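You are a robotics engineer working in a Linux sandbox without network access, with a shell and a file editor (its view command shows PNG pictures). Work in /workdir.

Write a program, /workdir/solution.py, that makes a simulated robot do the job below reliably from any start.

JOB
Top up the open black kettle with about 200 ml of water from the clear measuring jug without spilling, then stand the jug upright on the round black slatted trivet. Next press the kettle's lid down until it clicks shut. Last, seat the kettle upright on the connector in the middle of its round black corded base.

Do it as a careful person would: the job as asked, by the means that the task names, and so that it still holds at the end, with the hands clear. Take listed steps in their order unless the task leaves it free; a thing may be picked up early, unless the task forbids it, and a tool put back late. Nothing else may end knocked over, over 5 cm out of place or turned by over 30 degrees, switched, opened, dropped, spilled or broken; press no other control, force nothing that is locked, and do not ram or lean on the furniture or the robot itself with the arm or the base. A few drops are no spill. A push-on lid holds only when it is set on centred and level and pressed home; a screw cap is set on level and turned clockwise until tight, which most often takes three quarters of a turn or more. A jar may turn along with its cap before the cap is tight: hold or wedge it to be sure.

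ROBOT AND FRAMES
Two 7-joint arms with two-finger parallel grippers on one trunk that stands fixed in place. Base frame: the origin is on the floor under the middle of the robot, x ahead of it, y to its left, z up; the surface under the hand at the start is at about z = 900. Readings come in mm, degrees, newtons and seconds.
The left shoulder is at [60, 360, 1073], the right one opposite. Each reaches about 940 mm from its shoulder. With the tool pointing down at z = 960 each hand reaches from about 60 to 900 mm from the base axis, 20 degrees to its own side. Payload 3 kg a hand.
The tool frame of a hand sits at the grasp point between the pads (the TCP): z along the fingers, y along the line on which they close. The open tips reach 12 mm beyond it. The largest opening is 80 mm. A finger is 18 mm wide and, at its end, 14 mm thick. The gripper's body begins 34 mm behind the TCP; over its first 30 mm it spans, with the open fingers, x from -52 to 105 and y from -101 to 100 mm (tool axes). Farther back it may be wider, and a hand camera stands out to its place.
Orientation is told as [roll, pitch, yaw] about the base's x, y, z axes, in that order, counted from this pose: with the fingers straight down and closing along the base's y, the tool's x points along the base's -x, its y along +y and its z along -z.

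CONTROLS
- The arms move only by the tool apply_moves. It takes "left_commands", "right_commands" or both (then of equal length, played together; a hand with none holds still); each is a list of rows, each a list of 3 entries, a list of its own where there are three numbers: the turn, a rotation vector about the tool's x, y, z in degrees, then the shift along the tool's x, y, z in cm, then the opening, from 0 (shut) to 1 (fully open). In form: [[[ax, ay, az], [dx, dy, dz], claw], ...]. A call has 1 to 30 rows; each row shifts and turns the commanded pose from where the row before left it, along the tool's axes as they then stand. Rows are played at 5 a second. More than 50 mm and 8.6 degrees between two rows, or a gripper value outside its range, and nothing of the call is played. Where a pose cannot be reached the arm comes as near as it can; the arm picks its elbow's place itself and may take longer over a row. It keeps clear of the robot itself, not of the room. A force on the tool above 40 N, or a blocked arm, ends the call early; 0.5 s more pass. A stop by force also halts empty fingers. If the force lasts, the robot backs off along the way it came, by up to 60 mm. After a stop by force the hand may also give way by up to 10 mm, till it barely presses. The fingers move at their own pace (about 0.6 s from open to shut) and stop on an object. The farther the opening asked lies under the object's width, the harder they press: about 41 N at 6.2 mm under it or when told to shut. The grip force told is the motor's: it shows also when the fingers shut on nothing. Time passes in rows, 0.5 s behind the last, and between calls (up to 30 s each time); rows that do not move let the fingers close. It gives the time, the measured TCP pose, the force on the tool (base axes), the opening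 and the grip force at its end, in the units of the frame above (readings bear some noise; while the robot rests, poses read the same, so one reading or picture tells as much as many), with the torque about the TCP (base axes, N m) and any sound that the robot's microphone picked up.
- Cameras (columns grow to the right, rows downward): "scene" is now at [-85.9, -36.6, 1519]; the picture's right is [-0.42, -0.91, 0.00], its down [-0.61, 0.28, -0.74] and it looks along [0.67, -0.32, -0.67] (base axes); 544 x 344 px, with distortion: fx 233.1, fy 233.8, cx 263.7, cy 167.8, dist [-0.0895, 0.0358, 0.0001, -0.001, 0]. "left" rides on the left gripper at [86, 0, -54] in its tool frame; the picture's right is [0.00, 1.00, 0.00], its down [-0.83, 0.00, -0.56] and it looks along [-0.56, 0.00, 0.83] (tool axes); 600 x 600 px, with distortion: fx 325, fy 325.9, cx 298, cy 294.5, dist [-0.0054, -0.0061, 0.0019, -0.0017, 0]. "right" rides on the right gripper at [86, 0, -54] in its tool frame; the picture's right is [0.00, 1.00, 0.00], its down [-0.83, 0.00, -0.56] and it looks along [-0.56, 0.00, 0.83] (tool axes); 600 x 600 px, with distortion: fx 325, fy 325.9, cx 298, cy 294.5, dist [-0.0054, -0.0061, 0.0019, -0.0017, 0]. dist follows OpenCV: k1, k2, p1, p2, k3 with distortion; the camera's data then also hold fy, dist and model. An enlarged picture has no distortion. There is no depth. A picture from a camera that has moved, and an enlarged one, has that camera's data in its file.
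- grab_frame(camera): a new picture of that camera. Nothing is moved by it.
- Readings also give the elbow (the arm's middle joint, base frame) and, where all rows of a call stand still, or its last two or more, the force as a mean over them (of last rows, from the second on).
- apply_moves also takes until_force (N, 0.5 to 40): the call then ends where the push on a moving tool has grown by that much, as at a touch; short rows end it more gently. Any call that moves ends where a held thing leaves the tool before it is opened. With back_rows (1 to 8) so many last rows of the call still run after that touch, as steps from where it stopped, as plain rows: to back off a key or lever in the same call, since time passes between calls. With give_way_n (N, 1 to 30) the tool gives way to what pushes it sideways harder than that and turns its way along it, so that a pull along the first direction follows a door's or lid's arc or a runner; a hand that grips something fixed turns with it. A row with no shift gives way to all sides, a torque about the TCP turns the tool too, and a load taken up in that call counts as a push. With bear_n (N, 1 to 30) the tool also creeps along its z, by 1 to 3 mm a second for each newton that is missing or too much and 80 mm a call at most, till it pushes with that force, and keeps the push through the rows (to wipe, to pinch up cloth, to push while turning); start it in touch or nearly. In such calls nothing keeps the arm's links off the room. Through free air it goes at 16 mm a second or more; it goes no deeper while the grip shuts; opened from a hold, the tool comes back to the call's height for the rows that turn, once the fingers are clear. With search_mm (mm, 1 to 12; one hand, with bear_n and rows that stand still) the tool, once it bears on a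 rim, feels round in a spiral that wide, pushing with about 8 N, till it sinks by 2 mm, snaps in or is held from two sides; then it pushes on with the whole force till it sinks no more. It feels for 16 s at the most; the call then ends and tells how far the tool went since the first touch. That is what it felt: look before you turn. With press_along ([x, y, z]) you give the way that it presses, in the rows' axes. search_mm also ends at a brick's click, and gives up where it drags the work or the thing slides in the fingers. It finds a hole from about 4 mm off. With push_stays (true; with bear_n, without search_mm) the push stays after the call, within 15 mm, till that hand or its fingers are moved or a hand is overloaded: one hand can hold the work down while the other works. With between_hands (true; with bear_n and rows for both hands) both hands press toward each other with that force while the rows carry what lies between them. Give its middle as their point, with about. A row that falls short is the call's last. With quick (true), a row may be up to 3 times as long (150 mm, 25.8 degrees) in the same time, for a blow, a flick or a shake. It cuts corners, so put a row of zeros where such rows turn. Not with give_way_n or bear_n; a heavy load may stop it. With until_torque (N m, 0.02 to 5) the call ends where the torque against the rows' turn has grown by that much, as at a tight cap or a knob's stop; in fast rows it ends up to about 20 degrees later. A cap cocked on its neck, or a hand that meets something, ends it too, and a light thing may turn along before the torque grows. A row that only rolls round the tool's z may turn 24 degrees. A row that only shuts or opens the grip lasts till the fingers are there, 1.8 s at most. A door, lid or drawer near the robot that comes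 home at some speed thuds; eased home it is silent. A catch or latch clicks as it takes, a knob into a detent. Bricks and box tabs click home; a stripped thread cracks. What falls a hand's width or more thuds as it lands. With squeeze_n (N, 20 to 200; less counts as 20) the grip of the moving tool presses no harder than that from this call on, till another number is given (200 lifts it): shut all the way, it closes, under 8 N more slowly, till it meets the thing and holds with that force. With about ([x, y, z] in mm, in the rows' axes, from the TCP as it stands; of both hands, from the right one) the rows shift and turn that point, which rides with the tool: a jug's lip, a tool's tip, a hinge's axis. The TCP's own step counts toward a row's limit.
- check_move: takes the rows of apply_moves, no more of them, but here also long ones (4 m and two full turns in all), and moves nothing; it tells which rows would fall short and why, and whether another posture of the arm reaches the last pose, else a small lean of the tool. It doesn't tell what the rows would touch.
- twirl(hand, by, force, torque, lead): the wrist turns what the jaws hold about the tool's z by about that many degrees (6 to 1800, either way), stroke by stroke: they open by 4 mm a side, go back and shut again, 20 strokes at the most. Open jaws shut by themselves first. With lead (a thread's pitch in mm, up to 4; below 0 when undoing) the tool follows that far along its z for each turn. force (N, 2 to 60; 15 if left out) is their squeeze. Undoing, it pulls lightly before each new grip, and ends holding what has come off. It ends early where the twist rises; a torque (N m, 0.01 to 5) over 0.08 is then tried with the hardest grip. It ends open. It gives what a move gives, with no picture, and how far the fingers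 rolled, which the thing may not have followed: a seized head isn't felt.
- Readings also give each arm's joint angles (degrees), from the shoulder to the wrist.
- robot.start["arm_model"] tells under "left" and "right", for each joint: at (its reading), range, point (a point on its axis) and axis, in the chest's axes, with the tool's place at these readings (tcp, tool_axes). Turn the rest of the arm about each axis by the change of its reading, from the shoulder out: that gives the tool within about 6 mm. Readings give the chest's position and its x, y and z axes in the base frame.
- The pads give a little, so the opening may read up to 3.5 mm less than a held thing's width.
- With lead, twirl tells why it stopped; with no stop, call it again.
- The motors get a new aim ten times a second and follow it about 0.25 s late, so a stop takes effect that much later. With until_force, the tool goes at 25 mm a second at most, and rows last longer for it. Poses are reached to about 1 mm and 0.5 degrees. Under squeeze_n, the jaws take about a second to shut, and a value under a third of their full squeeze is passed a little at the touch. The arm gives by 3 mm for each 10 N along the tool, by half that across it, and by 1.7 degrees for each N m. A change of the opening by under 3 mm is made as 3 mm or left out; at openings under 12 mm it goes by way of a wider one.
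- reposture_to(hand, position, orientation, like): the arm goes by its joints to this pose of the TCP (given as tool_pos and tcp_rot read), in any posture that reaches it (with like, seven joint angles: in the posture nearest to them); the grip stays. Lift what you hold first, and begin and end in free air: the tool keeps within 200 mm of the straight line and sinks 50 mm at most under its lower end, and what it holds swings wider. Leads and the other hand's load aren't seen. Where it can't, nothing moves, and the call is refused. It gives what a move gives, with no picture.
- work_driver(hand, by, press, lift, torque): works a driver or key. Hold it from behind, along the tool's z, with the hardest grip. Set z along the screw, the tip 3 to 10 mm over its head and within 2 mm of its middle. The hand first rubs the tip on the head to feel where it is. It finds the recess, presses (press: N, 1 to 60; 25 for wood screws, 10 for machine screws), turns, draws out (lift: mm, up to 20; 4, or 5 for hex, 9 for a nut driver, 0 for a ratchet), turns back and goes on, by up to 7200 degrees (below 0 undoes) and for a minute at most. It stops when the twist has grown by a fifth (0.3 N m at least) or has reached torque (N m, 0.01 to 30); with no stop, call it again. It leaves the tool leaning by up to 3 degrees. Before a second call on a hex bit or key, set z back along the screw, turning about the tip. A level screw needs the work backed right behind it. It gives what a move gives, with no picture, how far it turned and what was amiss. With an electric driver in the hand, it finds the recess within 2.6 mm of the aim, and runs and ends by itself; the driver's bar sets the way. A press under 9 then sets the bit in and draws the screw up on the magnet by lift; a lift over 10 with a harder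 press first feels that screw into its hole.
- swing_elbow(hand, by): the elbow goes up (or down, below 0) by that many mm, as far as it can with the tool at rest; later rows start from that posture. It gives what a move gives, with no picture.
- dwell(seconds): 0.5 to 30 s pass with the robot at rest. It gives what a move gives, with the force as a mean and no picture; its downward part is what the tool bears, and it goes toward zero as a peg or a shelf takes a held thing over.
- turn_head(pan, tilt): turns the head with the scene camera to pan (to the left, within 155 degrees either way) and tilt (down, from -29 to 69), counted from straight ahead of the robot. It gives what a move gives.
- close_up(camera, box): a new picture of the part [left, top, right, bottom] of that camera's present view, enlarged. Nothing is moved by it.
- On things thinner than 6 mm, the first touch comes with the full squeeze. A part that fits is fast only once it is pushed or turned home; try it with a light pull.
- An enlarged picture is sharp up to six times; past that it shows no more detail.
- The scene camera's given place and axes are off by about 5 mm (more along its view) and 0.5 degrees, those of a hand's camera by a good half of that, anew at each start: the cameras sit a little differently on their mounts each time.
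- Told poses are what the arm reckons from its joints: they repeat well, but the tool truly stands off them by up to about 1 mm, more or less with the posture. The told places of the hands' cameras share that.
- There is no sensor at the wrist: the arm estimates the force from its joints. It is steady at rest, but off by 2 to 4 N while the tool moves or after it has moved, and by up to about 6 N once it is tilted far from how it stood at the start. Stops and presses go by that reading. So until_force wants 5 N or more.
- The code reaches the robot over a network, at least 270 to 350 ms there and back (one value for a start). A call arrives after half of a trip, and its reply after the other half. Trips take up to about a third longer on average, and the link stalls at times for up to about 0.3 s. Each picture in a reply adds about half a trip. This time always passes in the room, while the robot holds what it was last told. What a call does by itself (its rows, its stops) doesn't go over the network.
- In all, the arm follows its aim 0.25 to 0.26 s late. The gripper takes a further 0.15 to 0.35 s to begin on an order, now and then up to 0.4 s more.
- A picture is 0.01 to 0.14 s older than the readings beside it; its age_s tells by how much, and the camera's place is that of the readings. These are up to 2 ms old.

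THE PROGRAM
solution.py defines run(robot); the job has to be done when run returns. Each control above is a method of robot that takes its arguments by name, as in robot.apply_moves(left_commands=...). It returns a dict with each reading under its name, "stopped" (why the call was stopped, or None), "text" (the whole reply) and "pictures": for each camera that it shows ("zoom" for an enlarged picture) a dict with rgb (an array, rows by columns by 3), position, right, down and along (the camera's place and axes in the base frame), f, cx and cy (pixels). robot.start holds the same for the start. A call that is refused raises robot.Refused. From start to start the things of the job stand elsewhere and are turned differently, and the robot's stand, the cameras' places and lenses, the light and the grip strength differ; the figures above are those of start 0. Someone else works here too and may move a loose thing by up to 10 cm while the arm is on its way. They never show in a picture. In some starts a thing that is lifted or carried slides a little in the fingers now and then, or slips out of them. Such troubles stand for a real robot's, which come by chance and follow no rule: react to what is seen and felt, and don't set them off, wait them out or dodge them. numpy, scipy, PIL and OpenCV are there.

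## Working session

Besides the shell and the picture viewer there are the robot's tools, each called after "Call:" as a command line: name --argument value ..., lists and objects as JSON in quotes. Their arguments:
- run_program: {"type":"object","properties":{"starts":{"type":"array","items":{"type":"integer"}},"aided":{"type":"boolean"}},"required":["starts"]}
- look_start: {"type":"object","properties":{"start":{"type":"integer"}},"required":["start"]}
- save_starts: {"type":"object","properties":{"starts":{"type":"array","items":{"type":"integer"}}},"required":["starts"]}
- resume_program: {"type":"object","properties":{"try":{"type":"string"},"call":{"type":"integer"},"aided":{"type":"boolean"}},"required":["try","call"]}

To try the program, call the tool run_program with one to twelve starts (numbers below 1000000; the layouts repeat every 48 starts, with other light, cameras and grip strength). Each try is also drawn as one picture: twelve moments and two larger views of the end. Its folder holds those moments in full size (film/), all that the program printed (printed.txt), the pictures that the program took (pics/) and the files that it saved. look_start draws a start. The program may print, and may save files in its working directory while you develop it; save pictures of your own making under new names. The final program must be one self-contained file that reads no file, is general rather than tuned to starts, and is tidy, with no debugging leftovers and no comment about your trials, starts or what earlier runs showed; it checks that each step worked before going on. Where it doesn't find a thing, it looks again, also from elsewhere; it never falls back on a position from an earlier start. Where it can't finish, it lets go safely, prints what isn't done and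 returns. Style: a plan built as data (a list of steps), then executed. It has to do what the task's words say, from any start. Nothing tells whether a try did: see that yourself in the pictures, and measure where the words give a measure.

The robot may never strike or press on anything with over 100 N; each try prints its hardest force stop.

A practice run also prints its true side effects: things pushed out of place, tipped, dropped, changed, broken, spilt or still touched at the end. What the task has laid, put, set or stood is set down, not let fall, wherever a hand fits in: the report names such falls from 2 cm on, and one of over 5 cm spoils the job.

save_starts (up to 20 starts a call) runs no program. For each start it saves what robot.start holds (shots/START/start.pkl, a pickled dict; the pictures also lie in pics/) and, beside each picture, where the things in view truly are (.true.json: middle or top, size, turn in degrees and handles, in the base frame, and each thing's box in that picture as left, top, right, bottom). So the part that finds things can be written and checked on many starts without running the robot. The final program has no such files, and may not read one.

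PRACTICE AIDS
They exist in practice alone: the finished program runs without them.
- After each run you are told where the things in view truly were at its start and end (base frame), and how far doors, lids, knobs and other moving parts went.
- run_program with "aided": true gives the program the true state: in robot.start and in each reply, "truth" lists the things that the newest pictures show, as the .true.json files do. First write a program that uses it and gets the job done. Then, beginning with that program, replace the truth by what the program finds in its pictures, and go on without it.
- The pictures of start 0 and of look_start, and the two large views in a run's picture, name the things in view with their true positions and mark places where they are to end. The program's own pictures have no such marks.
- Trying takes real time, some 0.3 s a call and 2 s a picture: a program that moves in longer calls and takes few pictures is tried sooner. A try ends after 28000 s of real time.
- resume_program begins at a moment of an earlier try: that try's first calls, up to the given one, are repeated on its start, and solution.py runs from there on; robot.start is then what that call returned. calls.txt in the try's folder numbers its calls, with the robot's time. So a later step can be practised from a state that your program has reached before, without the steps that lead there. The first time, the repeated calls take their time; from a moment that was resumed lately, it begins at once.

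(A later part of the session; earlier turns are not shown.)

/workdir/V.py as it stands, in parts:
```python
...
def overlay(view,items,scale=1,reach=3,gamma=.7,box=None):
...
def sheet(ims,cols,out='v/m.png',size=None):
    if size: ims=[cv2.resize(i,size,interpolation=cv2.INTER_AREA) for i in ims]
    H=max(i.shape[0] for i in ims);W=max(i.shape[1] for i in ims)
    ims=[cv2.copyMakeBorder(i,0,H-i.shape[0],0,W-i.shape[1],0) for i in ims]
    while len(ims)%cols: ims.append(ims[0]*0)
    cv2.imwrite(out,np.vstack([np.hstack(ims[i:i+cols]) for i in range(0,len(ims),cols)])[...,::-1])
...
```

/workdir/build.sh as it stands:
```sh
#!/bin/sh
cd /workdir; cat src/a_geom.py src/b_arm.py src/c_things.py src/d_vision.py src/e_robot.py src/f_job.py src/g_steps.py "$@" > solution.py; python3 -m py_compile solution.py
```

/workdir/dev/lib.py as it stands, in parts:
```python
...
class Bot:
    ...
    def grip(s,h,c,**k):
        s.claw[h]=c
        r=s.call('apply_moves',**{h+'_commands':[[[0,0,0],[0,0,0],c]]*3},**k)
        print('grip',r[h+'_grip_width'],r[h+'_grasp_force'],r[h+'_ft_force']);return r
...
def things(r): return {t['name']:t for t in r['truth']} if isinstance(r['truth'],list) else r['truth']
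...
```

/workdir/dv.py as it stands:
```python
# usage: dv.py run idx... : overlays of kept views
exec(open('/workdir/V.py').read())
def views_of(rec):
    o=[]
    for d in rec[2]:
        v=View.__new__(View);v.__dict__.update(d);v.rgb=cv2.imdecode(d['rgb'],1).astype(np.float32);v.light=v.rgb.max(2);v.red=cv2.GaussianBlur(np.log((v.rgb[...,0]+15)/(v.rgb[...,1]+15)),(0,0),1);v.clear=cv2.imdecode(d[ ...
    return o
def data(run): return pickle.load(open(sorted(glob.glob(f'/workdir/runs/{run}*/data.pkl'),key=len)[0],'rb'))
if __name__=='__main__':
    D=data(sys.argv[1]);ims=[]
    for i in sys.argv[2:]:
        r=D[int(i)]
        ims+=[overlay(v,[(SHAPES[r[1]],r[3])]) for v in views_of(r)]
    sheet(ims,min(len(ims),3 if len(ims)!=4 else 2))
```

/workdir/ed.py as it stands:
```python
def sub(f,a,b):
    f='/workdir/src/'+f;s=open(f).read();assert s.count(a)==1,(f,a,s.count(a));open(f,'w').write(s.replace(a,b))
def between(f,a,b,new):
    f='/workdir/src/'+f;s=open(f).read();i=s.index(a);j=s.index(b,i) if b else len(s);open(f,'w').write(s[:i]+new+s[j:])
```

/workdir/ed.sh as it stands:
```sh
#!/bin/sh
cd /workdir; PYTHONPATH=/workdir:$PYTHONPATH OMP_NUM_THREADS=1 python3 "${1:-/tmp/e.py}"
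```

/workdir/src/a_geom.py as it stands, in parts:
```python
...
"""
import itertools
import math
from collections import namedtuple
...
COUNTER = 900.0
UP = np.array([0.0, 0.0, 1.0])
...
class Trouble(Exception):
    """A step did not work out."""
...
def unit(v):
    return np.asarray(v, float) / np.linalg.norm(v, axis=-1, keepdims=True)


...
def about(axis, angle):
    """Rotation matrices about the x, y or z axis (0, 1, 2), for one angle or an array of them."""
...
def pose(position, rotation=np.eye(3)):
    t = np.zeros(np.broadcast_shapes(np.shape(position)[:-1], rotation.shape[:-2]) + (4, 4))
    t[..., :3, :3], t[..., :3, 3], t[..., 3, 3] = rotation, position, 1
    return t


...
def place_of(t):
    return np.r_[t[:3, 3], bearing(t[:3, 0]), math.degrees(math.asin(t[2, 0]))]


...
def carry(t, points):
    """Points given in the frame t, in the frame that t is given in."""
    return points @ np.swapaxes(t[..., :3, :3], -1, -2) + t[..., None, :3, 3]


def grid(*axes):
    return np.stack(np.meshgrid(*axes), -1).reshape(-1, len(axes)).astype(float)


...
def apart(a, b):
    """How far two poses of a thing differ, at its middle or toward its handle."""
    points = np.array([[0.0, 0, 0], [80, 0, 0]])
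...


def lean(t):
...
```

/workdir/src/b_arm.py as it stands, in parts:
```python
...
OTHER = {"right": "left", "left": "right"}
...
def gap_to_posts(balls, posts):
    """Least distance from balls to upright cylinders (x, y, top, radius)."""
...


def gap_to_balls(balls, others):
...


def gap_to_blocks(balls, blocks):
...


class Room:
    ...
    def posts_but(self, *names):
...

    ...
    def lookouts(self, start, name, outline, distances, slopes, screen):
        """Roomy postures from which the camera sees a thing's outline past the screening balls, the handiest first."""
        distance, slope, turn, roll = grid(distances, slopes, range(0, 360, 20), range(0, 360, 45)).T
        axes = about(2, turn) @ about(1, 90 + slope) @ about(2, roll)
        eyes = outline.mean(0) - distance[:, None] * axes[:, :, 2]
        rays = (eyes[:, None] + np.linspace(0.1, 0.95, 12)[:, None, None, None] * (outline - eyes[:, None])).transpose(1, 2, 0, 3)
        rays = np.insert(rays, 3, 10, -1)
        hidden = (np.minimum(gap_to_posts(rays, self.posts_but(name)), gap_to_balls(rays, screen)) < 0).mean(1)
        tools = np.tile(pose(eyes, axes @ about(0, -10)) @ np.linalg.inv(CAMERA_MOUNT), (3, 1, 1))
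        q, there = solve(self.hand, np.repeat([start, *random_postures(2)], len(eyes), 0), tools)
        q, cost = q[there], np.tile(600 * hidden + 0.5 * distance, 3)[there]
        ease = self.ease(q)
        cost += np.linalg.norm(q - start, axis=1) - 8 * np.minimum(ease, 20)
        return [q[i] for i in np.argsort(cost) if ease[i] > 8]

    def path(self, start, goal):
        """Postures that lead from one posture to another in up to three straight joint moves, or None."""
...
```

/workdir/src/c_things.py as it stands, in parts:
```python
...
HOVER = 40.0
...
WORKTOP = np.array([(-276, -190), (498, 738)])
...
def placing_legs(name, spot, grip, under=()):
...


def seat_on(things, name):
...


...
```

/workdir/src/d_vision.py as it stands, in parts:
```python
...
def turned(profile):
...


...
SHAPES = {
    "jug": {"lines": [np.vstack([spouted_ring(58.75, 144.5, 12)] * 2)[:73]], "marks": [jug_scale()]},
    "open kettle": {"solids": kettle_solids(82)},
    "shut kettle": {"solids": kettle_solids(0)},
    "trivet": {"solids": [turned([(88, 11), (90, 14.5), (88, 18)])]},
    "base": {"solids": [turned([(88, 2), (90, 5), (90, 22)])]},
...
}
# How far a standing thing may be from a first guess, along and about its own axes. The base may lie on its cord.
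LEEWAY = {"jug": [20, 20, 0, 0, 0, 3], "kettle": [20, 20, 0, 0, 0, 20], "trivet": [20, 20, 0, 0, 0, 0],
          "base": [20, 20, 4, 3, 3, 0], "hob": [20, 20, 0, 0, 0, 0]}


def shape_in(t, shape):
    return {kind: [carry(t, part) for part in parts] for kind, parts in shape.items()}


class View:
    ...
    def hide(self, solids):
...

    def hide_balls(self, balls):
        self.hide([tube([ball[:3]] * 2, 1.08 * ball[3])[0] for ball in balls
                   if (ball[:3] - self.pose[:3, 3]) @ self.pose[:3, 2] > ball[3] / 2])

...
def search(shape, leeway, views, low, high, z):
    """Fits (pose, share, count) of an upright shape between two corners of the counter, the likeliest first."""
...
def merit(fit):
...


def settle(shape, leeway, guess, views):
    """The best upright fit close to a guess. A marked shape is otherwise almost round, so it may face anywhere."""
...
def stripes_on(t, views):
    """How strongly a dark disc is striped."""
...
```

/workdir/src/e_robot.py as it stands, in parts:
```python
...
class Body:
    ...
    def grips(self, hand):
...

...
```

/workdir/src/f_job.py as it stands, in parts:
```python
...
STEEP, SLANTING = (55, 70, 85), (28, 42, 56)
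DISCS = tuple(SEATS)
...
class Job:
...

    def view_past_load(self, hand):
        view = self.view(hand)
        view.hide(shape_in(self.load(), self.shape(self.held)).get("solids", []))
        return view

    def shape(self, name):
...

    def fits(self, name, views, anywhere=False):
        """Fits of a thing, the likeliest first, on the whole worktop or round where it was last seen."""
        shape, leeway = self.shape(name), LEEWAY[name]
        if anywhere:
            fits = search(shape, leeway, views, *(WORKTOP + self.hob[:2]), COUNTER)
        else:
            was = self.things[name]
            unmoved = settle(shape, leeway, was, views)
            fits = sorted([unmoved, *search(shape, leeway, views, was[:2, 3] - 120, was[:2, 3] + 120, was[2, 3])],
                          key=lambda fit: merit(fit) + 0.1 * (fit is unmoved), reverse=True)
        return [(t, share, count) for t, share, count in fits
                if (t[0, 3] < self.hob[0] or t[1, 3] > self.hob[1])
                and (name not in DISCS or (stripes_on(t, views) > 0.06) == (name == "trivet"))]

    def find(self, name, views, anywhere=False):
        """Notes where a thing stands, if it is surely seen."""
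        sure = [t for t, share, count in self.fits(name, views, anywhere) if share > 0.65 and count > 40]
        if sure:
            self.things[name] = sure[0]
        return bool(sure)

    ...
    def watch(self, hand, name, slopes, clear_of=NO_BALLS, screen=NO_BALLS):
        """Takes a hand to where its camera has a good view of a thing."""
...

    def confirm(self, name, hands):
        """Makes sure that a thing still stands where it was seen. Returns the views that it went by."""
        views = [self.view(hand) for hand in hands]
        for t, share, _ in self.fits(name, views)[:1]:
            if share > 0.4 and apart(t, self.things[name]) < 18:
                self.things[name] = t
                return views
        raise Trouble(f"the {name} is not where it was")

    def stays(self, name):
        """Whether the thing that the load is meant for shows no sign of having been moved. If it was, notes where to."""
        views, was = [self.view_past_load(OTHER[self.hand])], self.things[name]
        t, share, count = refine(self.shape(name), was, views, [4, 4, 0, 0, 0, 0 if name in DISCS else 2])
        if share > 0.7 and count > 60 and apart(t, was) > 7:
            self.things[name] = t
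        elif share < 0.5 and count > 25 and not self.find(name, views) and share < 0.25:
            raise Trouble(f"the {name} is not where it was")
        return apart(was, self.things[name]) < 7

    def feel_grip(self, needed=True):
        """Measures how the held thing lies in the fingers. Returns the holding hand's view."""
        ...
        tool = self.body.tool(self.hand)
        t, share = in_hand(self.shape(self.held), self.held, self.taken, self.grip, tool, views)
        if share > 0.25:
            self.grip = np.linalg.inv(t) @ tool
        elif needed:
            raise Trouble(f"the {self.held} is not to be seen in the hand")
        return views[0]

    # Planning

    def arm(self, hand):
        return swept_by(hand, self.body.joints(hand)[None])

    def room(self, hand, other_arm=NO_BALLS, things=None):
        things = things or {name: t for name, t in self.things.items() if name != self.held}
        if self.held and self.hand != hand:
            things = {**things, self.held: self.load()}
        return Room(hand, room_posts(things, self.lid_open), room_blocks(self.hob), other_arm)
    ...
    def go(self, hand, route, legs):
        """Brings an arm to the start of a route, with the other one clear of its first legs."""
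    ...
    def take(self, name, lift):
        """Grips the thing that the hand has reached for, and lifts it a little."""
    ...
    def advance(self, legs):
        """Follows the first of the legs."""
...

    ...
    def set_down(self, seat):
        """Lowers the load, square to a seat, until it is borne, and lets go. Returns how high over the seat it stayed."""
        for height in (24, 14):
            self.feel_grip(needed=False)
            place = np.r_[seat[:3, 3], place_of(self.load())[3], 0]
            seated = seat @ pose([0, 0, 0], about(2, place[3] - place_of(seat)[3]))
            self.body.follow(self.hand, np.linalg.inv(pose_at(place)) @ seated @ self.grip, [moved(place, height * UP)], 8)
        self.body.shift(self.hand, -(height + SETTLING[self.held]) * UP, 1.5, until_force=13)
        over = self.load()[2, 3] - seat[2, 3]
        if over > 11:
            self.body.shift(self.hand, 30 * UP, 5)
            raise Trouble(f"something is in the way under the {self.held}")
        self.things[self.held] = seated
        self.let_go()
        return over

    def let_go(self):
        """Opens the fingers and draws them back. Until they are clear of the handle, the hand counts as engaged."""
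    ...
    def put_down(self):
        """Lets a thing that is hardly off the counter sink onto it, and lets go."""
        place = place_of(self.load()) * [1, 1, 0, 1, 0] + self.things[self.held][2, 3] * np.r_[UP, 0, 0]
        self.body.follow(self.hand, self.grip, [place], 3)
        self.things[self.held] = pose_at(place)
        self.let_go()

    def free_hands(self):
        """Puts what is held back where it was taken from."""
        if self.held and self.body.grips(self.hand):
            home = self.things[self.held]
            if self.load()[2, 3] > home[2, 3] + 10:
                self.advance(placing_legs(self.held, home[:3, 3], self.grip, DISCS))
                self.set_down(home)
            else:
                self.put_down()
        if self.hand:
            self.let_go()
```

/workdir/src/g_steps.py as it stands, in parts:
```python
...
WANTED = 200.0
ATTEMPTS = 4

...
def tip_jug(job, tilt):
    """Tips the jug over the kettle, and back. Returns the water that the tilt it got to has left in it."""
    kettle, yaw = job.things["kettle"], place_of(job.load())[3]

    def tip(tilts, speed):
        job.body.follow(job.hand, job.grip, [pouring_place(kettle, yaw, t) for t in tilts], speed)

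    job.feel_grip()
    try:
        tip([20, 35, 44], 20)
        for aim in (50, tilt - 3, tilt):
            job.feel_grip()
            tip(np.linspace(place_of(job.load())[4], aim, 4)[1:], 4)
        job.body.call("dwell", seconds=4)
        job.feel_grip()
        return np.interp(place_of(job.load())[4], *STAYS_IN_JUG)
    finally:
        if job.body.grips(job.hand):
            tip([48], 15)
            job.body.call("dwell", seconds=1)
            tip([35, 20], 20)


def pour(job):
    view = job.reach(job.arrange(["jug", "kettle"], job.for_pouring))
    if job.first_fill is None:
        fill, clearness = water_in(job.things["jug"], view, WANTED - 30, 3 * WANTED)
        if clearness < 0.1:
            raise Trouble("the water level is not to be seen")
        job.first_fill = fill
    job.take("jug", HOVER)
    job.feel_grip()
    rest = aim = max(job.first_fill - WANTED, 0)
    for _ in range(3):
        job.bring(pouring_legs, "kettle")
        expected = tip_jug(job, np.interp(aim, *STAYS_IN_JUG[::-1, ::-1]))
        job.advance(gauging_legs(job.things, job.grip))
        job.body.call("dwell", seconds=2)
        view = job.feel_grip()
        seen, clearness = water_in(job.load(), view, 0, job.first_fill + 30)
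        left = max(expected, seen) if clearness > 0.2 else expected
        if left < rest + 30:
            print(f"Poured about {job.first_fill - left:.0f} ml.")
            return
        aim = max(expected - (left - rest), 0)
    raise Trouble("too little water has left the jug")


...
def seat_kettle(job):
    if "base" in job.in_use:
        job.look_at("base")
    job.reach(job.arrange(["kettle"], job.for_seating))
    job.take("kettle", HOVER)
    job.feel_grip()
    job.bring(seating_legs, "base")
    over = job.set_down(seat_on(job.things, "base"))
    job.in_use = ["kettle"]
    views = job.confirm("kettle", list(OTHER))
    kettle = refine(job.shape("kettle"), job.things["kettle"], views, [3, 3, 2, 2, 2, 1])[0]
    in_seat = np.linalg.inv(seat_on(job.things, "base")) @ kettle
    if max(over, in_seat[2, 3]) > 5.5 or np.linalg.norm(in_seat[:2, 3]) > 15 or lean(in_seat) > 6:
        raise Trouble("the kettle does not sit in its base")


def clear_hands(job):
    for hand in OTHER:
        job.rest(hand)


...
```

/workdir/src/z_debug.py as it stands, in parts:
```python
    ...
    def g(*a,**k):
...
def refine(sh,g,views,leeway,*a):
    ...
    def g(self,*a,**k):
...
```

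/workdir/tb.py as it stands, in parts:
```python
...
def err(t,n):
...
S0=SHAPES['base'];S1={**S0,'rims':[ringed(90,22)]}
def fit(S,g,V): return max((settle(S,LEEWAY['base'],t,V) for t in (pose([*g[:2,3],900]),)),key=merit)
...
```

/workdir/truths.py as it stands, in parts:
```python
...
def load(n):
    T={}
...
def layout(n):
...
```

View /workdir/v/m.png

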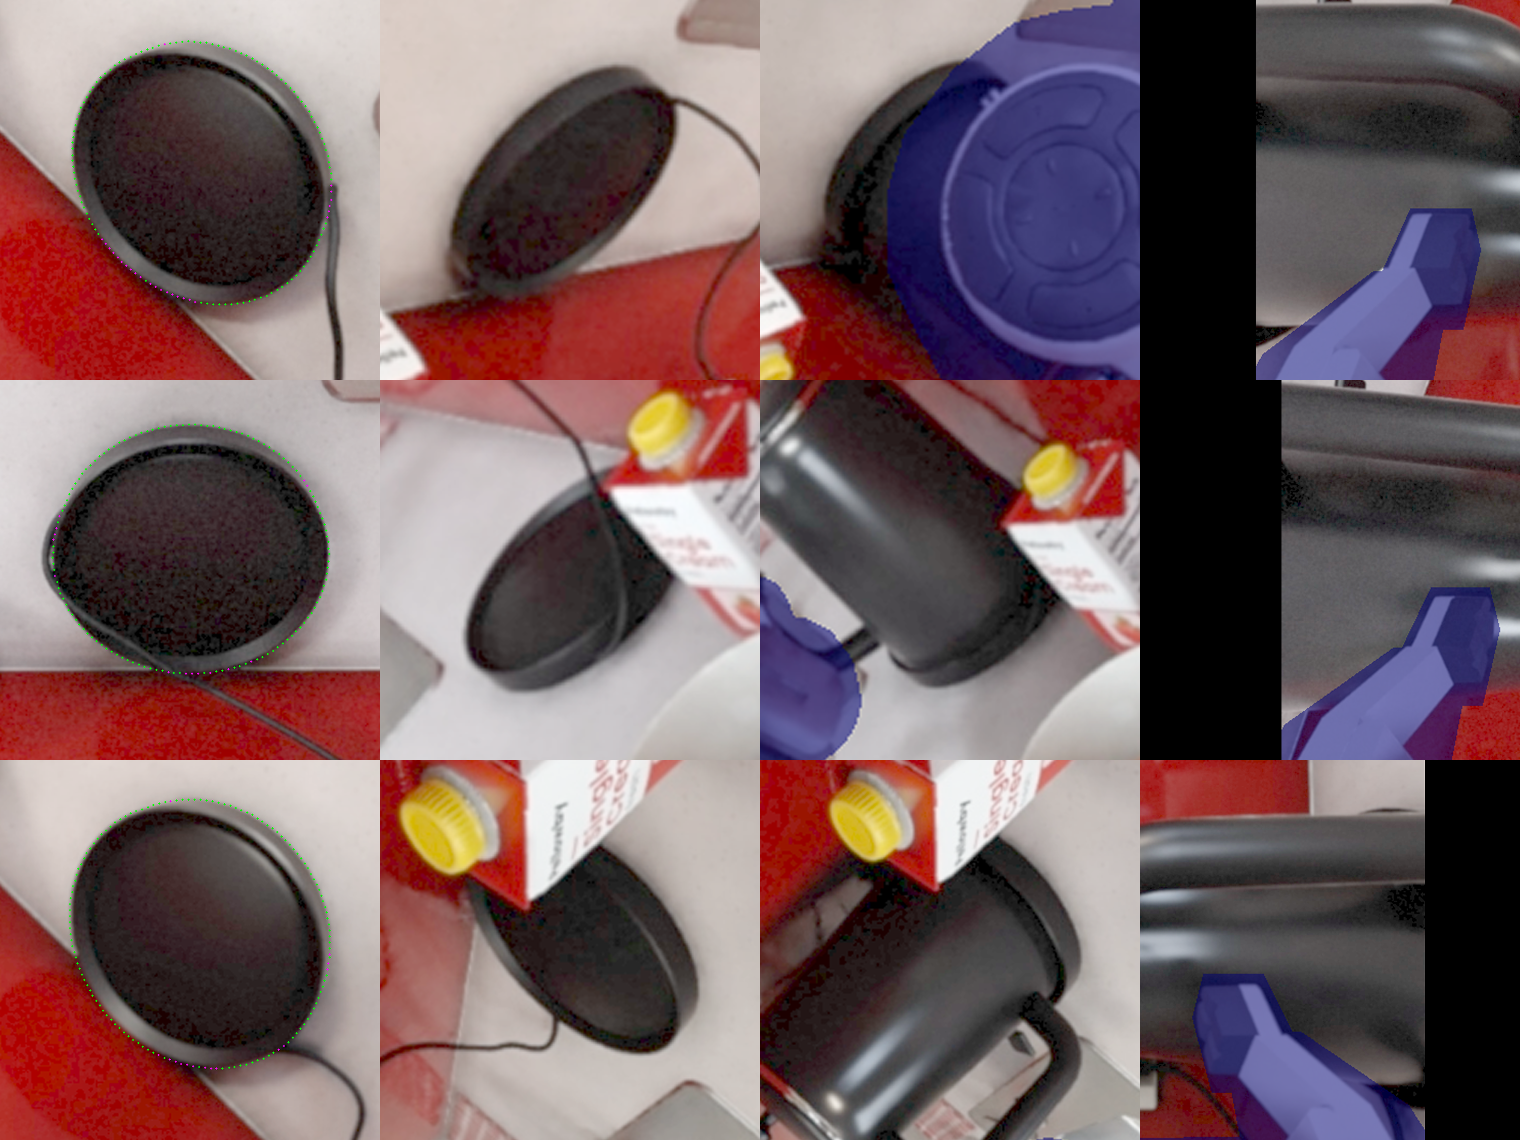

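```bash
cd /workdir && rm /tmp/bases.pkl; cat > tb2.py <<'EOF'
import sys;sys.argv=['x']
exec(open('/workdir/tb.py').read().split("if __name__=='__main__':\n  for")[0])
def flat(S,g,V): return max((refine(S,pose([*(g[:2,3]+o),900]),V,[20,20,0,0,0,0]) for o in grid([0,-6,6],[0,-6,6])),key=merit)
def propped(S,g,V):
    f=flat(S,g,V);o=[(merit(f)+BIAS,f)]
    for tilt,way in grid([2.3,4.6],range(0,360,30)):
        t=pose(f[0][:3,3]+86*math.sin(math.radians(tilt))*UP,about(2,way)@about(1,tilt)@about(2,-way));r=refine(S,t,V,[20,20,0,0,0,0]);o.append((merit(r),r))
    return max(o,key=lambda x:x[0])[1]
BIAS=.04
def e3(t,n): return carry(t,np.array([[0,0,17.]]))[0]-layout(n%48)['base'][:3]
E=[]
for n,a,b in C:
    va,vb=views_of(a),views_of(b)
    o=[fit(S0,a[3],va),flat(S0,a[3],va),propped(S0,a[3],va),propped(S0,a[3],va+vb)];E.append([e3(t,n) for t,s,c in o])
    print('%3d z%.0f'%(n,layout(n%48)['base'][2]),' | '.join(err(t,n)+' %.2f'%s for t,s,c in o))
E=np.array(E);print(np.sqrt((E[...,:2]**2).sum(-1).mean(0)),np.linalg.norm(E[...,:2],axis=-1).max(0),np.sqrt((E[...,2]**2).mean(0)))
EOF
./ed.sh tb2.py | tr -s ' '; python3 - <<'EOF'
import sys;sys.path.insert(0,'/workdir')
from truths import *
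for n in (13,26,29,40,33): 
    T=load(n);print(n,T.get('kettle base'),T.get('kettle lid',{}).get('now'))
EOF
```

```text
 10 z917 0.8 0.0 2.1 L1.5 0.91 | 1.0 0.2 0.0 L0.0 0.89 | 1.0 0.2 0.0 L0.0 0.89 | 0.9 -0.0 -0.0 L0.0 0.90
 17 z923 -1.5 -2.1 -0.8 L4.6 0.91 | 9.4 -5.1 -6.0 L0.0 0.70 | 4.4 -2.3 1.2 L4.6 0.81 | -1.8 -2.2 0.1 L4.6 0.90
 4 z917 -0.8 -1.0 1.1 L0.6 0.99 | -0.4 -1.0 0.0 L0.0 0.98 | -0.4 -1.0 0.0 L0.0 0.98 | -0.5 -1.1 0.0 L0.0 0.98
 17 z923 -1.3 -1.9 -0.7 L4.7 0.94 | 9.7 -4.8 -6.0 L0.0 0.74 | 4.8 -2.2 1.2 L4.6 0.81 | -1.6 -2.1 0.1 L4.6 0.90
 34 z920 -2.4 -1.3 1.2 L3.8 0.93 | 6.4 1.4 -3.0 L0.0 0.85 | 6.4 1.4 -3.0 L0.0 0.85 | -1.9 -1.3 0.5 L2.3 0.90
 49 z917 2.1 2.1 0.5 L0.3 0.95 | 2.1 2.0 0.0 L0.0 0.96 | 2.1 2.0 0.0 L0.0 0.96 | 1.9 1.8 0.0 L0.0 0.94
 54 z917 0.3 -0.5 0.8 L0.3 0.99 | 0.4 -0.5 0.0 L0.0 0.99 | 0.4 -0.5 0.0 L0.0 0.99 | 0.4 -0.6 -0.0 L0.0 0.98
 60 z917 -2.0 1.1 0.9 L3.0 0.88 | -2.3 1.1 0.0 L0.0 0.74 | -3.0 1.4 3.4 L2.3 0.88 | -2.2 1.0 -0.0 L0.0 0.75
 68 z920 2.2 0.5 2.2 L2.3 0.97 | 2.3 0.5 -3.0 L0.0 0.72 | 1.5 0.0 3.9 L4.6 0.98 | 2.6 0.2 0.5 L2.3 0.89
 87 z917 -0.3 0.3 2.9 L1.8 0.97 | 6.6 2.2 -0.0 L0.0 0.75 | 4.4 2.0 7.1 L4.6 0.85 | -0.6 0.4 3.4 L2.3 0.88
 92 z923 2.8 -1.2 0.3 L3.2 0.92 | 5.7 -1.0 -6.0 L0.0 0.72 | 2.4 -0.5 1.1 L4.6 0.90 | 2.8 -2.0 -2.6 L2.3 0.76
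110 z917 0.9 0.5 1.7 L0.4 0.99 | 1.5 0.4 0.0 L0.0 0.99 | 1.5 0.4 0.0 L0.0 0.99 | 1.6 0.3 -0.0 L0.0 0.98
111 z917 -2.6 -0.4 1.0 L1.1 0.83 | -2.4 -0.5 0.0 L0.0 0.79 | -3.5 -0.5 3.4 L2.3 0.84 | -2.5 -0.8 -0.0 L0.0 0.85
112 z917 0.6 -0.4 1.4 L2.9 0.87 | 0.5 -0.4 0.0 L0.0 0.76 | -0.2 -0.2 3.4 L2.3 0.85 | 0.5 -0.6 -0.0 L0.0 0.79
114 z917 1.3 0.9 3.1 L1.3 0.89 | 1.4 0.6 0.0 L0.0 0.80 | 1.9 0.4 6.9 L4.6 0.94 | 0.8 0.4 0.0 L0.0 0.77
118 z917 -1.0 0.7 0.0 L1.2 0.91 | -0.9 0.7 0.0 L0.0 0.91 | -0.9 0.7 0.0 L0.0 0.91 | -0.4 0.3 0.0 L0.0 0.90
119 z917 2.9 -0.7 2.7 L1.4 0.92 | 4.6 -1.1 0.0 L0.0 0.76 | 2.2 -0.7 3.4 L2.3 0.93 | 4.3 -1.3 0.0 L0.0 0.78
121 z917 -2.7 -1.0 -0.7 L2.0 0.82 | -3.2 -1.1 0.0 L0.0 0.81 | -3.2 -1.1 0.0 L0.0 0.81 | -3.2 -1.1 0.0 L0.0 0.79
123 z924 1.4 2.0 1.2 L4.9 0.97 | 2.3 1.6 -7.0 L0.0 0.68 | 1.3 2.4 0.0 L4.6 0.90 | 1.1 2.2 0.0 L4.6 0.94
124 z920 -2.6 0.8 1.2 L1.1 0.94 | -1.0 -0.8 -3.0 L0.0 0.93 | -1.0 -0.8 -3.0 L0.0 0.93 | -1.5 -1.3 -3.0 L0.0 0.87
126 z917 -1.4 -0.3 -0.7 L0.9 0.97 | -1.7 -0.2 0.0 L0.0 0.96 | -1.7 -0.2 0.0 L0.0 0.96 | -1.6 -0.3 -0.0 L0.0 0.93
127 z917 -2.0 -3.3 0.2 L3.0 0.89 | -2.5 -3.2 0.0 L0.0 0.77 | -3.3 -2.9 3.4 L2.3 0.87 | -2.2 -3.1 0.0 L0.0 0.83
131 z917 0.1 -0.4 0.9 L0.8 0.87 | 0.3 -0.4 0.0 L0.0 0.85 | 0.7 -0.7 3.5 L2.3 0.90 | 0.1 -0.4 -0.0 L0.0 0.83
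132 z917 -2.1 -0.2 0.3 L2.3 0.83 | -2.4 -0.2 0.0 L0.0 0.75 | -3.2 0.1 3.4 L2.3 0.84 | -2.4 -0.2 0.0 L0.0 0.81
134 z917 -0.5 -0.9 0.5 L1.0 0.81 | -0.3 -0.7 -0.0 L0.0 0.82 | -0.3 -0.7 -0.0 L0.0 0.82 | -0.5 -1.0 0.0 L0.0 0.88
137 z917 -1.1 0.6 1.1 L2.6 0.85 | -1.2 0.5 0.0 L0.0 0.79 | -1.9 0.2 3.4 L2.3 0.86 | -1.2 0.4 0.0 L0.0 0.82
138 z921 0.8 -3.6 2.1 L1.2 0.96 | 4.5 -5.9 -4.0 L0.0 0.59 | 2.0 -3.8 -0.6 L2.3 0.94 | 1.5 -2.8 -0.5 L2.3 0.95
139 z917 -1.7 1.5 1.2 L2.0 0.87 | -1.6 1.5 0.0 L0.0 0.79 | 3.1 1.4 6.8 L4.6 0.88 | -1.6 1.4 -0.0 L0.0 0.77
141 z917 0.6 -1.2 2.0 L3.7 0.90 | 9.2 0.5 -0.0 L0.0 0.75 | 9.2 0.5 -0.0 L0.0 0.75 | -0.1 -1.1 3.4 L2.3 0.88
142 z917 -0.4 -0.9 0.2 L4.1 0.89 | -1.0 -0.6 0.0 L0.0 0.74 | -1.7 -0.1 3.4 L2.3 0.88 | -1.0 -0.9 -0.0 L0.0 0.76
143 z917 -3.1 0.1 1.0 L1.0 0.97 | -2.8 -0.0 0.0 L0.0 0.95 | -2.8 -0.0 0.0 L0.0 0.95 | -1.8 -0.4 0.0 L0.0 0.93
165 z920 -0.8 0.4 0.9 L3.5 0.82 | -0.3 0.1 -3.0 L0.0 0.67 | -1.0 0.4 0.5 L2.3 0.82 | -0.8 0.8 0.5 L2.3 0.75
169 z917 -0.0 0.0 -0.3 L2.6 0.93 | -0.6 -0.0 0.0 L0.0 0.80 | -1.5 -0.4 3.4 L2.3 0.89 | -0.6 -0.1 0.0 L0.0 0.81
[2.1 4.3 3.3 2.2] [ 3.8 10.9 9.2 4.5] [1.4 2.5 3. 1.1]
13 {'name': 'kettle base', 'top': [869.0, 276.0, 906.0], 'size': [20.0, 20.0], 'yaw': -115.0} 81.8
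26 {'name': 'kettle base', 'top': [933.0, 326.0, 906.0], 'size': [20.0, 20.0], 'yaw': -45.0} 81.8
29 {'name': 'kettle base', 'top': [977.0, 321.0, 906.0], 'size': [20.0, 20.0], 'yaw': -40.0} 81.8
40 {'name': 'kettle base', 'top': [946.0, 306.0, 906.0], 'size': [20.0, 20.0], 'yaw': -80.0} 81.8
33 {'name': 'kettle base', 'top': [846.0, 293.0, 917.0], 'size': [20.0, 20.0], 'yaw': 46.0} -0.0
```

Call:
look_start --start 13

```text
t: 0.0
left_tool_pos: [389.7, 129.5, 1424.7]
left_tcp_rot: [0.0, 0.0, 0.0]
left_ft_force: [0.0, 0.0, 0.0]
left_ft_torque: [0.0, 0.0, 0.0]
left_grip_width: 79.9
left_grasp_force: 0.0
left_joint angles: [22.3, -15.4, 9.3, 81.0, 2.7, 114.1, 32.4]
left_elbow: [50.1, 350.1, 1398.9]
right_tool_pos: [553.0, -256.8, 1346.1]
right_tcp_rot: [0.0, 0.0, 0.0]
right_ft_force: [0.0, 0.0, 0.0]
right_ft_torque: [0.0, 0.0, 0.0]
right_grip_width: 79.9
right_grasp_force: 0.1
right_joint angles: [6.8, -4.7, 4.7, 83.0, 0.4, 101.7, 11.5]
right_elbow: [115.1, -347.1, 1395.0]
chest position: [-0.1, 0.1, 1073.1]
chest axes: [[1.0, 0.0, 0.0], [0.0, 1.0, 0.0], [0.0, 0.0, 1.0]]
head pan, tilt: [-11.6, 48.7]
pictures: runs/035_start13/pics/000_scene.png, runs/035_start13/pics/000_right.png, runs/035_start13/pics/000_left.png
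```

```bash
cd /workdir && cat hobs.json | python3 -c "
import json,sys
h=json.load(sys.stdin);print({k:h[k] for k in ('13','26','29','40','33')})"; ls runs | grep -E 'start(26|33|13|29|40)$'; python3 - <<'EOF'
import sys;sys.path.insert(0,'/workdir')
from truths import *
for n in (13,26,29,40,0,1): 
    T=load(n);print(n,[(k,v.get('centre')) for k,v in T.items() if any(w in k for w in('plug','cord','socket','carton','bowl','cream'))])
EOF
```

```text
{'13': [502.0, -400.0, 900], '26': [552.0, -400.0, 900], '29': [602.0, -400.0, 900], '40': [552.0, -400.0, 900], '33': [602.0, -350.0, 900]}
004_start33
028_start26
035_start13
13 []
26 []
29 []
40 []
0 []
1 []
```

```bash
cd /workdir && cat > /tmp/s.py <<'EOF'
import sys;sys.argv=['x']
exec(open('/workdir/dv.py').read().split("if __name__")[0])
ims=[cv2.imread('runs/035_start13/pics/000_scene.png')[...,::-1]]
D=data('028_start26');a=[r for r in D if r[:2]==('search','base') and len(r[2])==1][0];b=[r for r in D if r[:2]==('stays','base')][0]
ims+=[overlay(views_of(r)[0],[],gamma=.55) for r in(a,b)]
print([i.shape for i in ims])
ims[0]=cv2.resize(ims[0],(int(600*ims[0].shape[1]/ims[0].shape[0]),600))[:,100:700]
sheet(ims,3,size=(520,520))
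EOF
./ed.sh /tmp/s.py
```

```text
[(344, 544, 3), (600, 600, 3), (600, 600, 3)]
```

View /workdir/v/m.png

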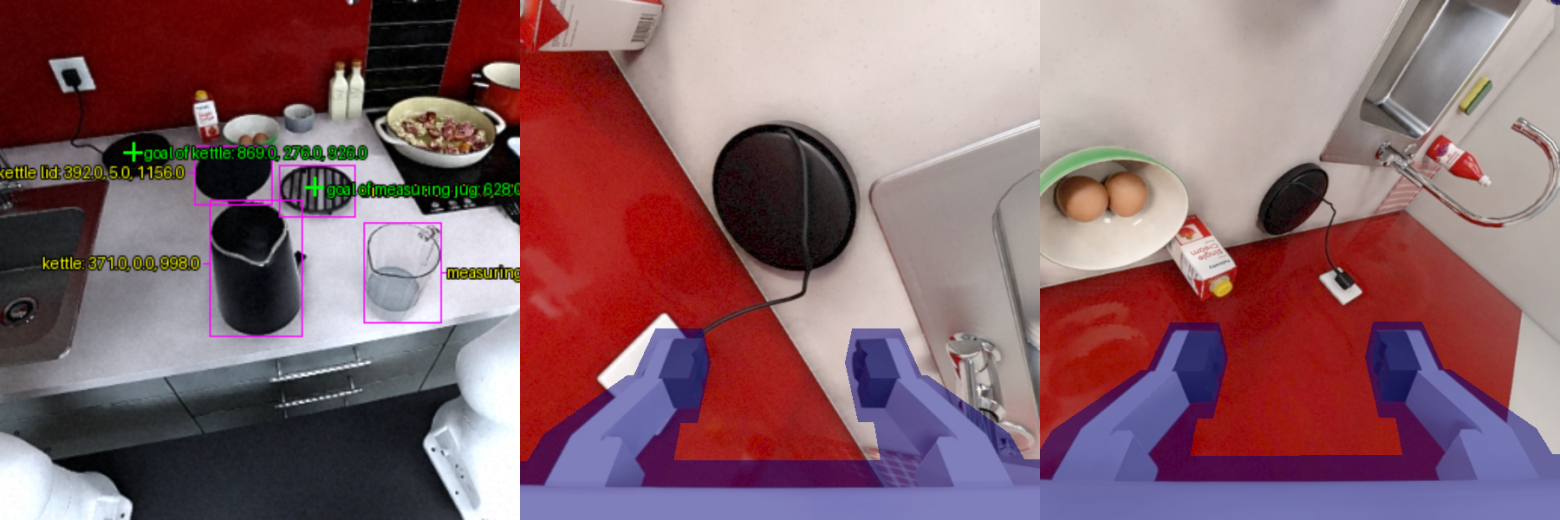

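```bash
cd /workdir && cat > /tmp/e.py <<'EOF'
from ed import *
sub('a_geom.py','import itertools\n','import copy\nimport itertools\n')
sub('b_arm.py','''        hidden = (np.minimum(gap_to_posts(rays, self.posts_but(name)), gap_to_balls(rays, screen)) < 0).mean(1)
''','''        gaps = [gap_to_posts(rays, self.posts_but(name)), gap_to_balls(rays, screen), gap_to_blocks(rays, self.blocks)]
        hidden = (np.min(gaps, 0) < 0).mean(1)
''')
sub('d_vision.py','''    def hide_balls(self, balls):''','''    def past(self, shape, t):
        """This view without the part that a thing covers."""
        view = copy.copy(self)
        view.clear = self.clear.copy()
        view.hide(shape_in(t, shape).get("solids", []))
        return view

    def hide_balls(self, balls):''')
between('d_vision.py','# How far a standing thing may be','def shape_in','''# How far a standing thing may be from a first guess, along and about its own axes. The base may lie on its cord.
LEEWAY = {"jug": [20, 20, 0, 0, 0, 3], "kettle": [20, 20, 0, 0, 0, 20], "raised kettle": [20, 20, 3, 2, 2, 20],
          "trivet": [20, 20, 0, 0, 0, 0], "base": [20, 20, 4, 3, 3, 0], "hob": [20, 20, 0, 0, 0, 0]}


''')
between('f_job.py','    def view_past_load','    def shape','')
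between('f_job.py','    def fits(','    def find(','''    def fits(self, name, views, anywhere=False):
        """Fits of a thing, the likeliest first, on the whole worktop or round where it was last seen."""
        shape, leeway = self.shape(name), LEEWAY[name]
        if anywhere:
            fits = search(shape, leeway, views, *(WORKTOP + self.hob[:2]), COUNTER)
        else:
            was = pose([*self.things[name][:2, 3], COUNTER]) if name in DISCS else self.things[name]
            if name == "kettle" and was[2, 3] > COUNTER + 8:
                leeway, views = LEEWAY["raised kettle"], [view.past(SHAPES["base"], self.things["base"]) for view in views]
            unmoved = settle(shape, leeway, was, views)
            fits = sorted([unmoved, *search(shape, leeway, views, was[:2, 3] - 120, was[:2, 3] + 120, was[2, 3])],
                          key=lambda fit: merit(fit) + 0.1 * (fit is unmoved), reverse=True)
        return [(t, share, count) for t, share, count in fits
                if (t[0, 3] < self.hob[0] or t[1, 3] > self.hob[1]) and t[2, 3] > COUNTER - 3
                and (name not in DISCS or (stripes_on(t, views) > 0.06) == (name == "trivet"))]

''')
sub('f_job.py','def confirm(self, name, hands):','def confirm(self, name, hands, within=18):')
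sub('f_job.py','apart(t, self.things[name]) < 18','apart(t, self.things[name]) < within')
sub('f_job.py','''        views, was = [self.view_past_load(OTHER[self.hand])], self.things[name]''','''        views, was = [self.view(OTHER[self.hand]).past(self.shape(self.held), self.load())], self.things[name]''')
sub('f_job.py','''    # Planning
''','''    def check_grip(self):
        """Measures how the held thing lies in the fingers, and makes sure that it is not on its way out of them."""
        self.feel_grip()
        if math.dist(self.grip[:3, 3], self.taken[:3, 3]) > 9:
            raise Trouble(f"the {self.held} has slid in the fingers")

    def kettle_in_seat(self):
        """The kettle's pose in the seat of the base, which it may have pushed a little, as seen from two sides."""
        for hand in OTHER:
            self.watch(hand, "kettle", SLANTING)
        views = [view.past(self.shape("kettle"), self.things["kettle"]) for view in self.confirm("kettle", list(OTHER), 50)]
        base, share, count = refine(SHAPES["base"], self.things["base"], views, [8, 8, 0, 0, 0, 0], (14, 9, 7, 5, 4, 3))
        if share > 0.6 and count > 30:
            self.things["base"] = base
        return np.linalg.inv(seat_on(self.things, "base")) @ self.things["kettle"]

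    # Planning
''')
sub('f_job.py','for height in (24, 14):','for height in (26, 17):')
sub('f_job.py','if over > 11:','if over > 14:')
sub('f_job.py','''        """Lets a thing that is hardly off the counter sink onto it, and lets go."""''','''        """Lets a thing sink back to the height that it was taken from, and lets go."""''')
between('f_job.py','    def free_hands',None,'''    def free_hands(self):
        """Puts what is held back where it was taken from, unless it is only being slid."""
        if self.held and self.body.grips(self.hand):
            home = self.things[self.held]
            off = self.load()[:3, 3] - home[:3, 3]
            if off[2] > 10 and math.hypot(*off[:2]) > 55:
                self.advance(placing_legs(self.held, home[:3, 3], self.grip, DISCS))
                self.set_down(home)
            else:
                self.put_down()
        if self.hand:
            self.let_go()


''')
sub('g_steps.py','''    job.feel_grip()
    try:''','''    job.check_grip()
    try:''')
sub('g_steps.py','''    job.take("jug", HOVER)
    job.feel_grip()
    rest''','''    job.take("jug", HOVER)
    job.check_grip()
    rest''')
sub('g_steps.py','''        job.take("jug", HOVER)
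        job.feel_grip()''','''        job.take("jug", HOVER)
        job.check_grip()''')
between('g_steps.py','    job.in_use = ["kettle"]','def clear_hands','''    job.in_use = ["kettle"]
    in_seat = job.kettle_in_seat()
    job.in_use = []
    if math.hypot(*in_seat[:2, 3]) > 7:
        raise Trouble("the kettle stands off the middle of its base")
    if (over + in_seat[2, 3]) / 2 > 5.5 or lean(in_seat) > 6:
        raise Trouble("the kettle does not sink onto the connector")


''')
sub('g_steps.py','ATTEMPTS = 4','ATTEMPTS = 5')
EOF
./ed.sh; cat > tc.py <<'EOF'
import sys;sys.argv=['x']
exec(open('/workdir/dv.py').read().split("if __name__")[0])
for f in sorted(glob.glob('runs/029*/data.pkl')+glob.glob('runs/03[03]*/data.pkl')):
    n=int(f.split('start')[1].split('/')[0]);D=pickle.load(open(f,'rb'));B=layout(n%48)['base']
    a=[r for r in D if r[:2]==('search','base') and len(r[2])==1];k=[r for r in D if r[:2]==('search','shut kettle') and len(r[2])==2 and math.dist(r[3][:2,3],B[:2])<70]
    if not(a and k): continue
    base=settle(SHAPES['base'],LEEWAY['base'],pose([*a[0][3][:2,3],900]),views_of(a[0]));base=base[0];V=views_of(k[0]);seat=base@pose(16.5*UP)
    was=seat@pose([0,0,0],about(2,place_of(k[0][3])[3]-place_of(seat)[3]))
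    t,s,c=settle(SHAPES['shut kettle'],LEEWAY['raised kettle'],was,[v.past(SHAPES['base'],base) for v in V])
    b,s2,c2=refine(SHAPES['base'],base,[v.past(SHAPES['shut kettle'],t) for v in V],[8,8,0,0,0,0],(14,9,7,5,4,3))
    i=np.linalg.inv(b@pose(16.5*UP))@t
    print(n,'k %.2f %d'%(s,c),'b %.2f %d'%(s2,c2),'moved',(b-base)[:2,3],'in seat',i[:3,3],'%.1f'%lean(i))
EOF
./ed.sh tc.py | tr -s ' '
```

```text
49 k 0.83 365 b 0.95 58 moved [-0.9 -2.8] in seat [1.3 3.7 2.6] 0.4
54 k 0.82 386 b 0.96 55 moved [-0.2 -4.4] in seat [1.9 6.1 1.4] 0.9
60 k 0.77 393 b 0.89 79 moved [ 2. -0.7] in seat [2.8 1.2 1.8] 2.3
68 k 0.81 402 b 0.85 62 moved [-1.8 -4.2] in seat [2.3 3.4 0.7] 0.5
87 k 0.44 478 b 0.85 55 moved [ 1.6 -4.4] in seat [ 9.7 6.6 -0.8] 1.9
92 k 0.66 322 b 0.75 73 moved [-6.8 -5.4] in seat [ 1.1 1.5 -1.8] 1.4
110 k 0.85 394 b 1.00 52 moved [ 0.7 -4.1] in seat [3.1 5.8 1.1] 0.5
111 k 0.74 329 b 0.81 48 moved [ 0.9 -2.9] in seat [-0.6 2.9 1.4] 1.1
112 k 0.77 289 b 0.83 36 moved [-1.2 -3.2] in seat [-1.5 4.6 0.2] 2.8
114 k 0.69 329 b 0.61 74 moved [-3.7 -3.8] in seat [ 0.7 2.1 -0.7] 1.2
117 k 0.38 21 b 0.96 46 moved [2.3 0.3] in seat [ 8.7 10. -0. ] 0.2
118 k 0.83 422 b 0.86 59 moved [ 2.2 -3.1] in seat [-4.6 3.8 2.6] 1.2
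119 k 0.80 246 b 0.86 36 moved [-3.2 -7.5] in seat [-4.1 9.7 0.8] 1.4
121 k 0.08 48 b 0.97 39 moved [9.2 4.3] in seat [-13.1 7.4 -0. ] 0.3
123 k 0.80 254 b 0.96 23 moved [-5.1 -2.1] in seat [8.1 1. 0.2] 3.3
124 k 0.84 250 b 0.81 21 moved [-2.5 -7.6] in seat [4.6 5.1 1.2] 2.1
126 k 0.82 382 b 0.92 51 moved [ 2.1 -1.7] in seat [ 0.9 -0.4 2.7] 0.7
127 k 0.81 364 b 0.85 88 moved [2.4 1.4] in seat [-4.6 3.1 2.2] 2.6
131 k 0.80 369 b 0.87 55 moved [-2.6 -1.7] in seat [1.3 1.5 1.3] 0.8
132 k 0.66 181 b 0.54 56 moved [0.9 2.1] in seat [19.4 8.2 0.7] 2.9
134 k 0.77 375 b 0.98 55 moved [ 0.3 -0.7] in seat [ 0.5 -1.7 2. ] 1.1
137 k 0.83 264 b 0.63 19 moved [ 4.3 -3.5] in seat [-9.3 0.4 1. ] 3.3
138 k 0.83 375 b 0.89 89 moved [-1.4 0.1] in seat [4. 2.4 1. ] 0.9
139 k 0.78 315 b 0.86 37 moved [ 2.8 -4.3] in seat [-3.6 4. 1.3] 2.1
141 k 0.81 240 b 0.84 63 moved [-0.5 -0.4] in seat [-1.7 3.5 1.6] 3.9
142 k 0.74 382 b 0.76 71 moved [-0. -0.1] in seat [0.4 1.8 1.1] 3.4
143 k 0.79 376 b 0.83 82 moved [ 2.8 -2. ] in seat [-3.1 5.7 1.6] 0.7
165 k 0.79 339 b 0.80 54 moved [-0.4 -4.3] in seat [-0.7 0.6 1.4] 2.0
169 k 0.62 303 b 0.55 58 moved [6.7 8.7] in seat [-0.5 -3.4 -1.4] 2.2
```

```bash
cd /workdir && cat > tb3.py <<'EOF'
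import sys;sys.argv=['x']
exec(open('/workdir/tb.py').read().split("if __name__=='__main__':\n  for")[0])
F=[(n,views_of(a),views_of(b),layout(n%48)['base']) for n,a,b in C]
for prof in ([(88,2),(90,5),(90,22)],[(90,0),(90,22)],[(90,0),(90,23.5)],[(90,2),(90,23)],[(90,0),(90,21),(88,23)],[(89,0),(89,23)],[(91,0),(89,22)],[(90,-1.5),(90,22)],[(91,-1),(90,23)]):
    S={'solids':[turned(prof)]};o=[];E=[];L=[];W=[]
    for n,va,vb,B in F:
        t,s,c=settle(S,LEEWAY['base'],pose([*B[:2]+[3,-2],900]),va);E.append(carry(t,np.array([[0,0,17.]]))[0]-B[:3])
        if B[2]==917:
            L.append(lean(t));o.append(refine(S,pose([*B[:2],900]),va+vb,[20,20,0,0,0,0])[1])
            w=refine(S,pose([*B[:2],900]),vb,[20,20,0,0,0,0])[0][:3,3]-[*B[:2],900];W.append(w@unit((B[:3]-vb[0].pose[:3,3])*[1,1,0]))
    E=np.array(E);print(prof,'share %.3f'%np.mean(o),'lean %.1f'%np.mean(L),'xy %.2f max %.1f'%(np.sqrt((E[:,:2]**2).sum(1).mean()),np.linalg.norm(E[:,:2],axis=1).max()),'z %.1f+-%.1f'%(E[:,2].mean(),E[:,2].std()),'watcher depth %.1f+-%.1f'%(np.mean(W),np.std(W)),flush=True)
EOF
./ed.sh tb3.py
```

```text
[(88, 2), (90, 5), (90, 22)] share 0.842 lean 1.7 xy 2.41 max 7.0 z 0.9+-1.0 watcher depth -2.2+-1.4
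[(90, 0), (90, 22)] share 0.858 lean 1.2 xy 2.01 max 4.8 z 0.9+-1.7 watcher depth 1.8+-1.3
[(90, 0), (90, 23.5)] share 0.874 lean 1.2 xy 1.83 max 3.8 z -0.2+-1.0 watcher depth 1.5+-1.2
[(90, 2), (90, 23)] share 0.875 lean 1.3 xy 1.98 max 4.0 z -0.0+-1.7 watcher depth -0.7+-1.4
[(90, 0), (90, 21), (88, 23)] share 0.842 lean 1.3 xy 1.98 max 4.2 z 1.7+-1.7 watcher depth 1.9+-1.3
[(89, 0), (89, 23)] share 0.820 lean 1.3 xy 2.47 max 4.4 z 3.0+-1.1 watcher depth 0.7+-1.3
[(91, 0), (89, 22)] share 0.787 lean 1.8 xy 2.30 max 5.1 z 3.3+-1.3 watcher depth 3.0+-1.3
[(90, -1.5), (90, 22)] share 0.830 lean 1.2 xy 2.00 max 5.1 z 1.2+-1.0 watcher depth 3.5+-1.3
[(91, -1), (90, 23)] share 0.833 lean 1.6 xy 2.33 max 4.6 z 0.2+-1.0 watcher depth 4.0+-1.3
```

```bash
cd /workdir && cat > /tmp/e.py <<'EOF'
from ed import *
sub('d_vision.py','[(88, 2), (90, 5), (90, 22)]','[(90, 1.2), (90, 23.3)]')
EOF
./ed.sh; ./ed.sh tc.py | tr -s ' ' | sed 's/ k .*moved//' | tr '\n' ';'
```

```text
49 [-1.6 0.7] in seat [2.4 0.9 4.1] 0.3;54 [0.3 0. ] in seat [1.1 1.6 2.5] 1.2;60 [ 2.1 -0.1] in seat [2.2 0.8 2.6] 1.5;68 [-1.6 -0.9] in seat [1.9 0.4 1.9] 0.9;87 [ 0.2 -0. ] in seat [ 8.1 -1.1 -0.3] 3.2;92 [-6. -1.9] in seat [ 3.7 4.5 -0.1] 1.3;110 [0.5 0.3] in seat [2.4 2.2 2. ] 1.4;111 [1. 1.3] in seat [-2.3 -0.8 2.4] 0.4;112 [-1. 0.1] in seat [-1.1 -1.6 1. ] 1.1;114 [-1.5 0.1] in seat [-3.1 -3.2 0.5] 1.8;117 [2.9 2.5] in seat [-10.9 5.2 0.1] 0.0;118 [1.9 1. ] in seat [-5. 0.8 3.4] 0.4;119 [ 0.2 -2.6] in seat [-7.3 6.1 1.8] 1.9;121 [7.7 5.8] in seat [-16.5 3.5 -0. ] 0.3;123 [-2.5 1.9] in seat [ 2.5 -4.2 1.3] 3.6;124 [-1.5 -1.7] in seat [ 2.4 -0.2 2. ] 0.6;126 [0.9 2.4] in seat [ 0.9 -4.8 3.6] 1.2;127 [1.7 1.5] in seat [-5.2 2.6 2.6] 1.3;131 [-0.3 3.3] in seat [-0.6 -3.6 2.6] 1.0;132 [4.5 3.4] in seat [-2.4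 4.9 2.4] 2.9;134 [0.4 1.8] in seat [-0.7 -4.8 2.9] 1.0;137 [ 2.4 -1.1] in seat [-8.4 -2.5 1.6] 2.1;138 [-0.8 0.5] in seat [2.8 1.5 2.5] 1.2;139 [ 3. -0.5] in seat [-9.1 0.7 1.5] 1.8;141 [-0.1 3.3] in seat [-4.4 -5.1 1.8] 3.4;142 [-0.4 0.1] in seat [0.1 1.4 1.1] 1.9;143 [0.7 3. ] in seat [-2.4 -0.4 2.3] 0.9;165 [-3. -1.2] in seat [12.8 4.7 2. ] 3.1;169 [7.9 9.6] in seat [-4.1 -5.1 -2.7] 3.6;
```

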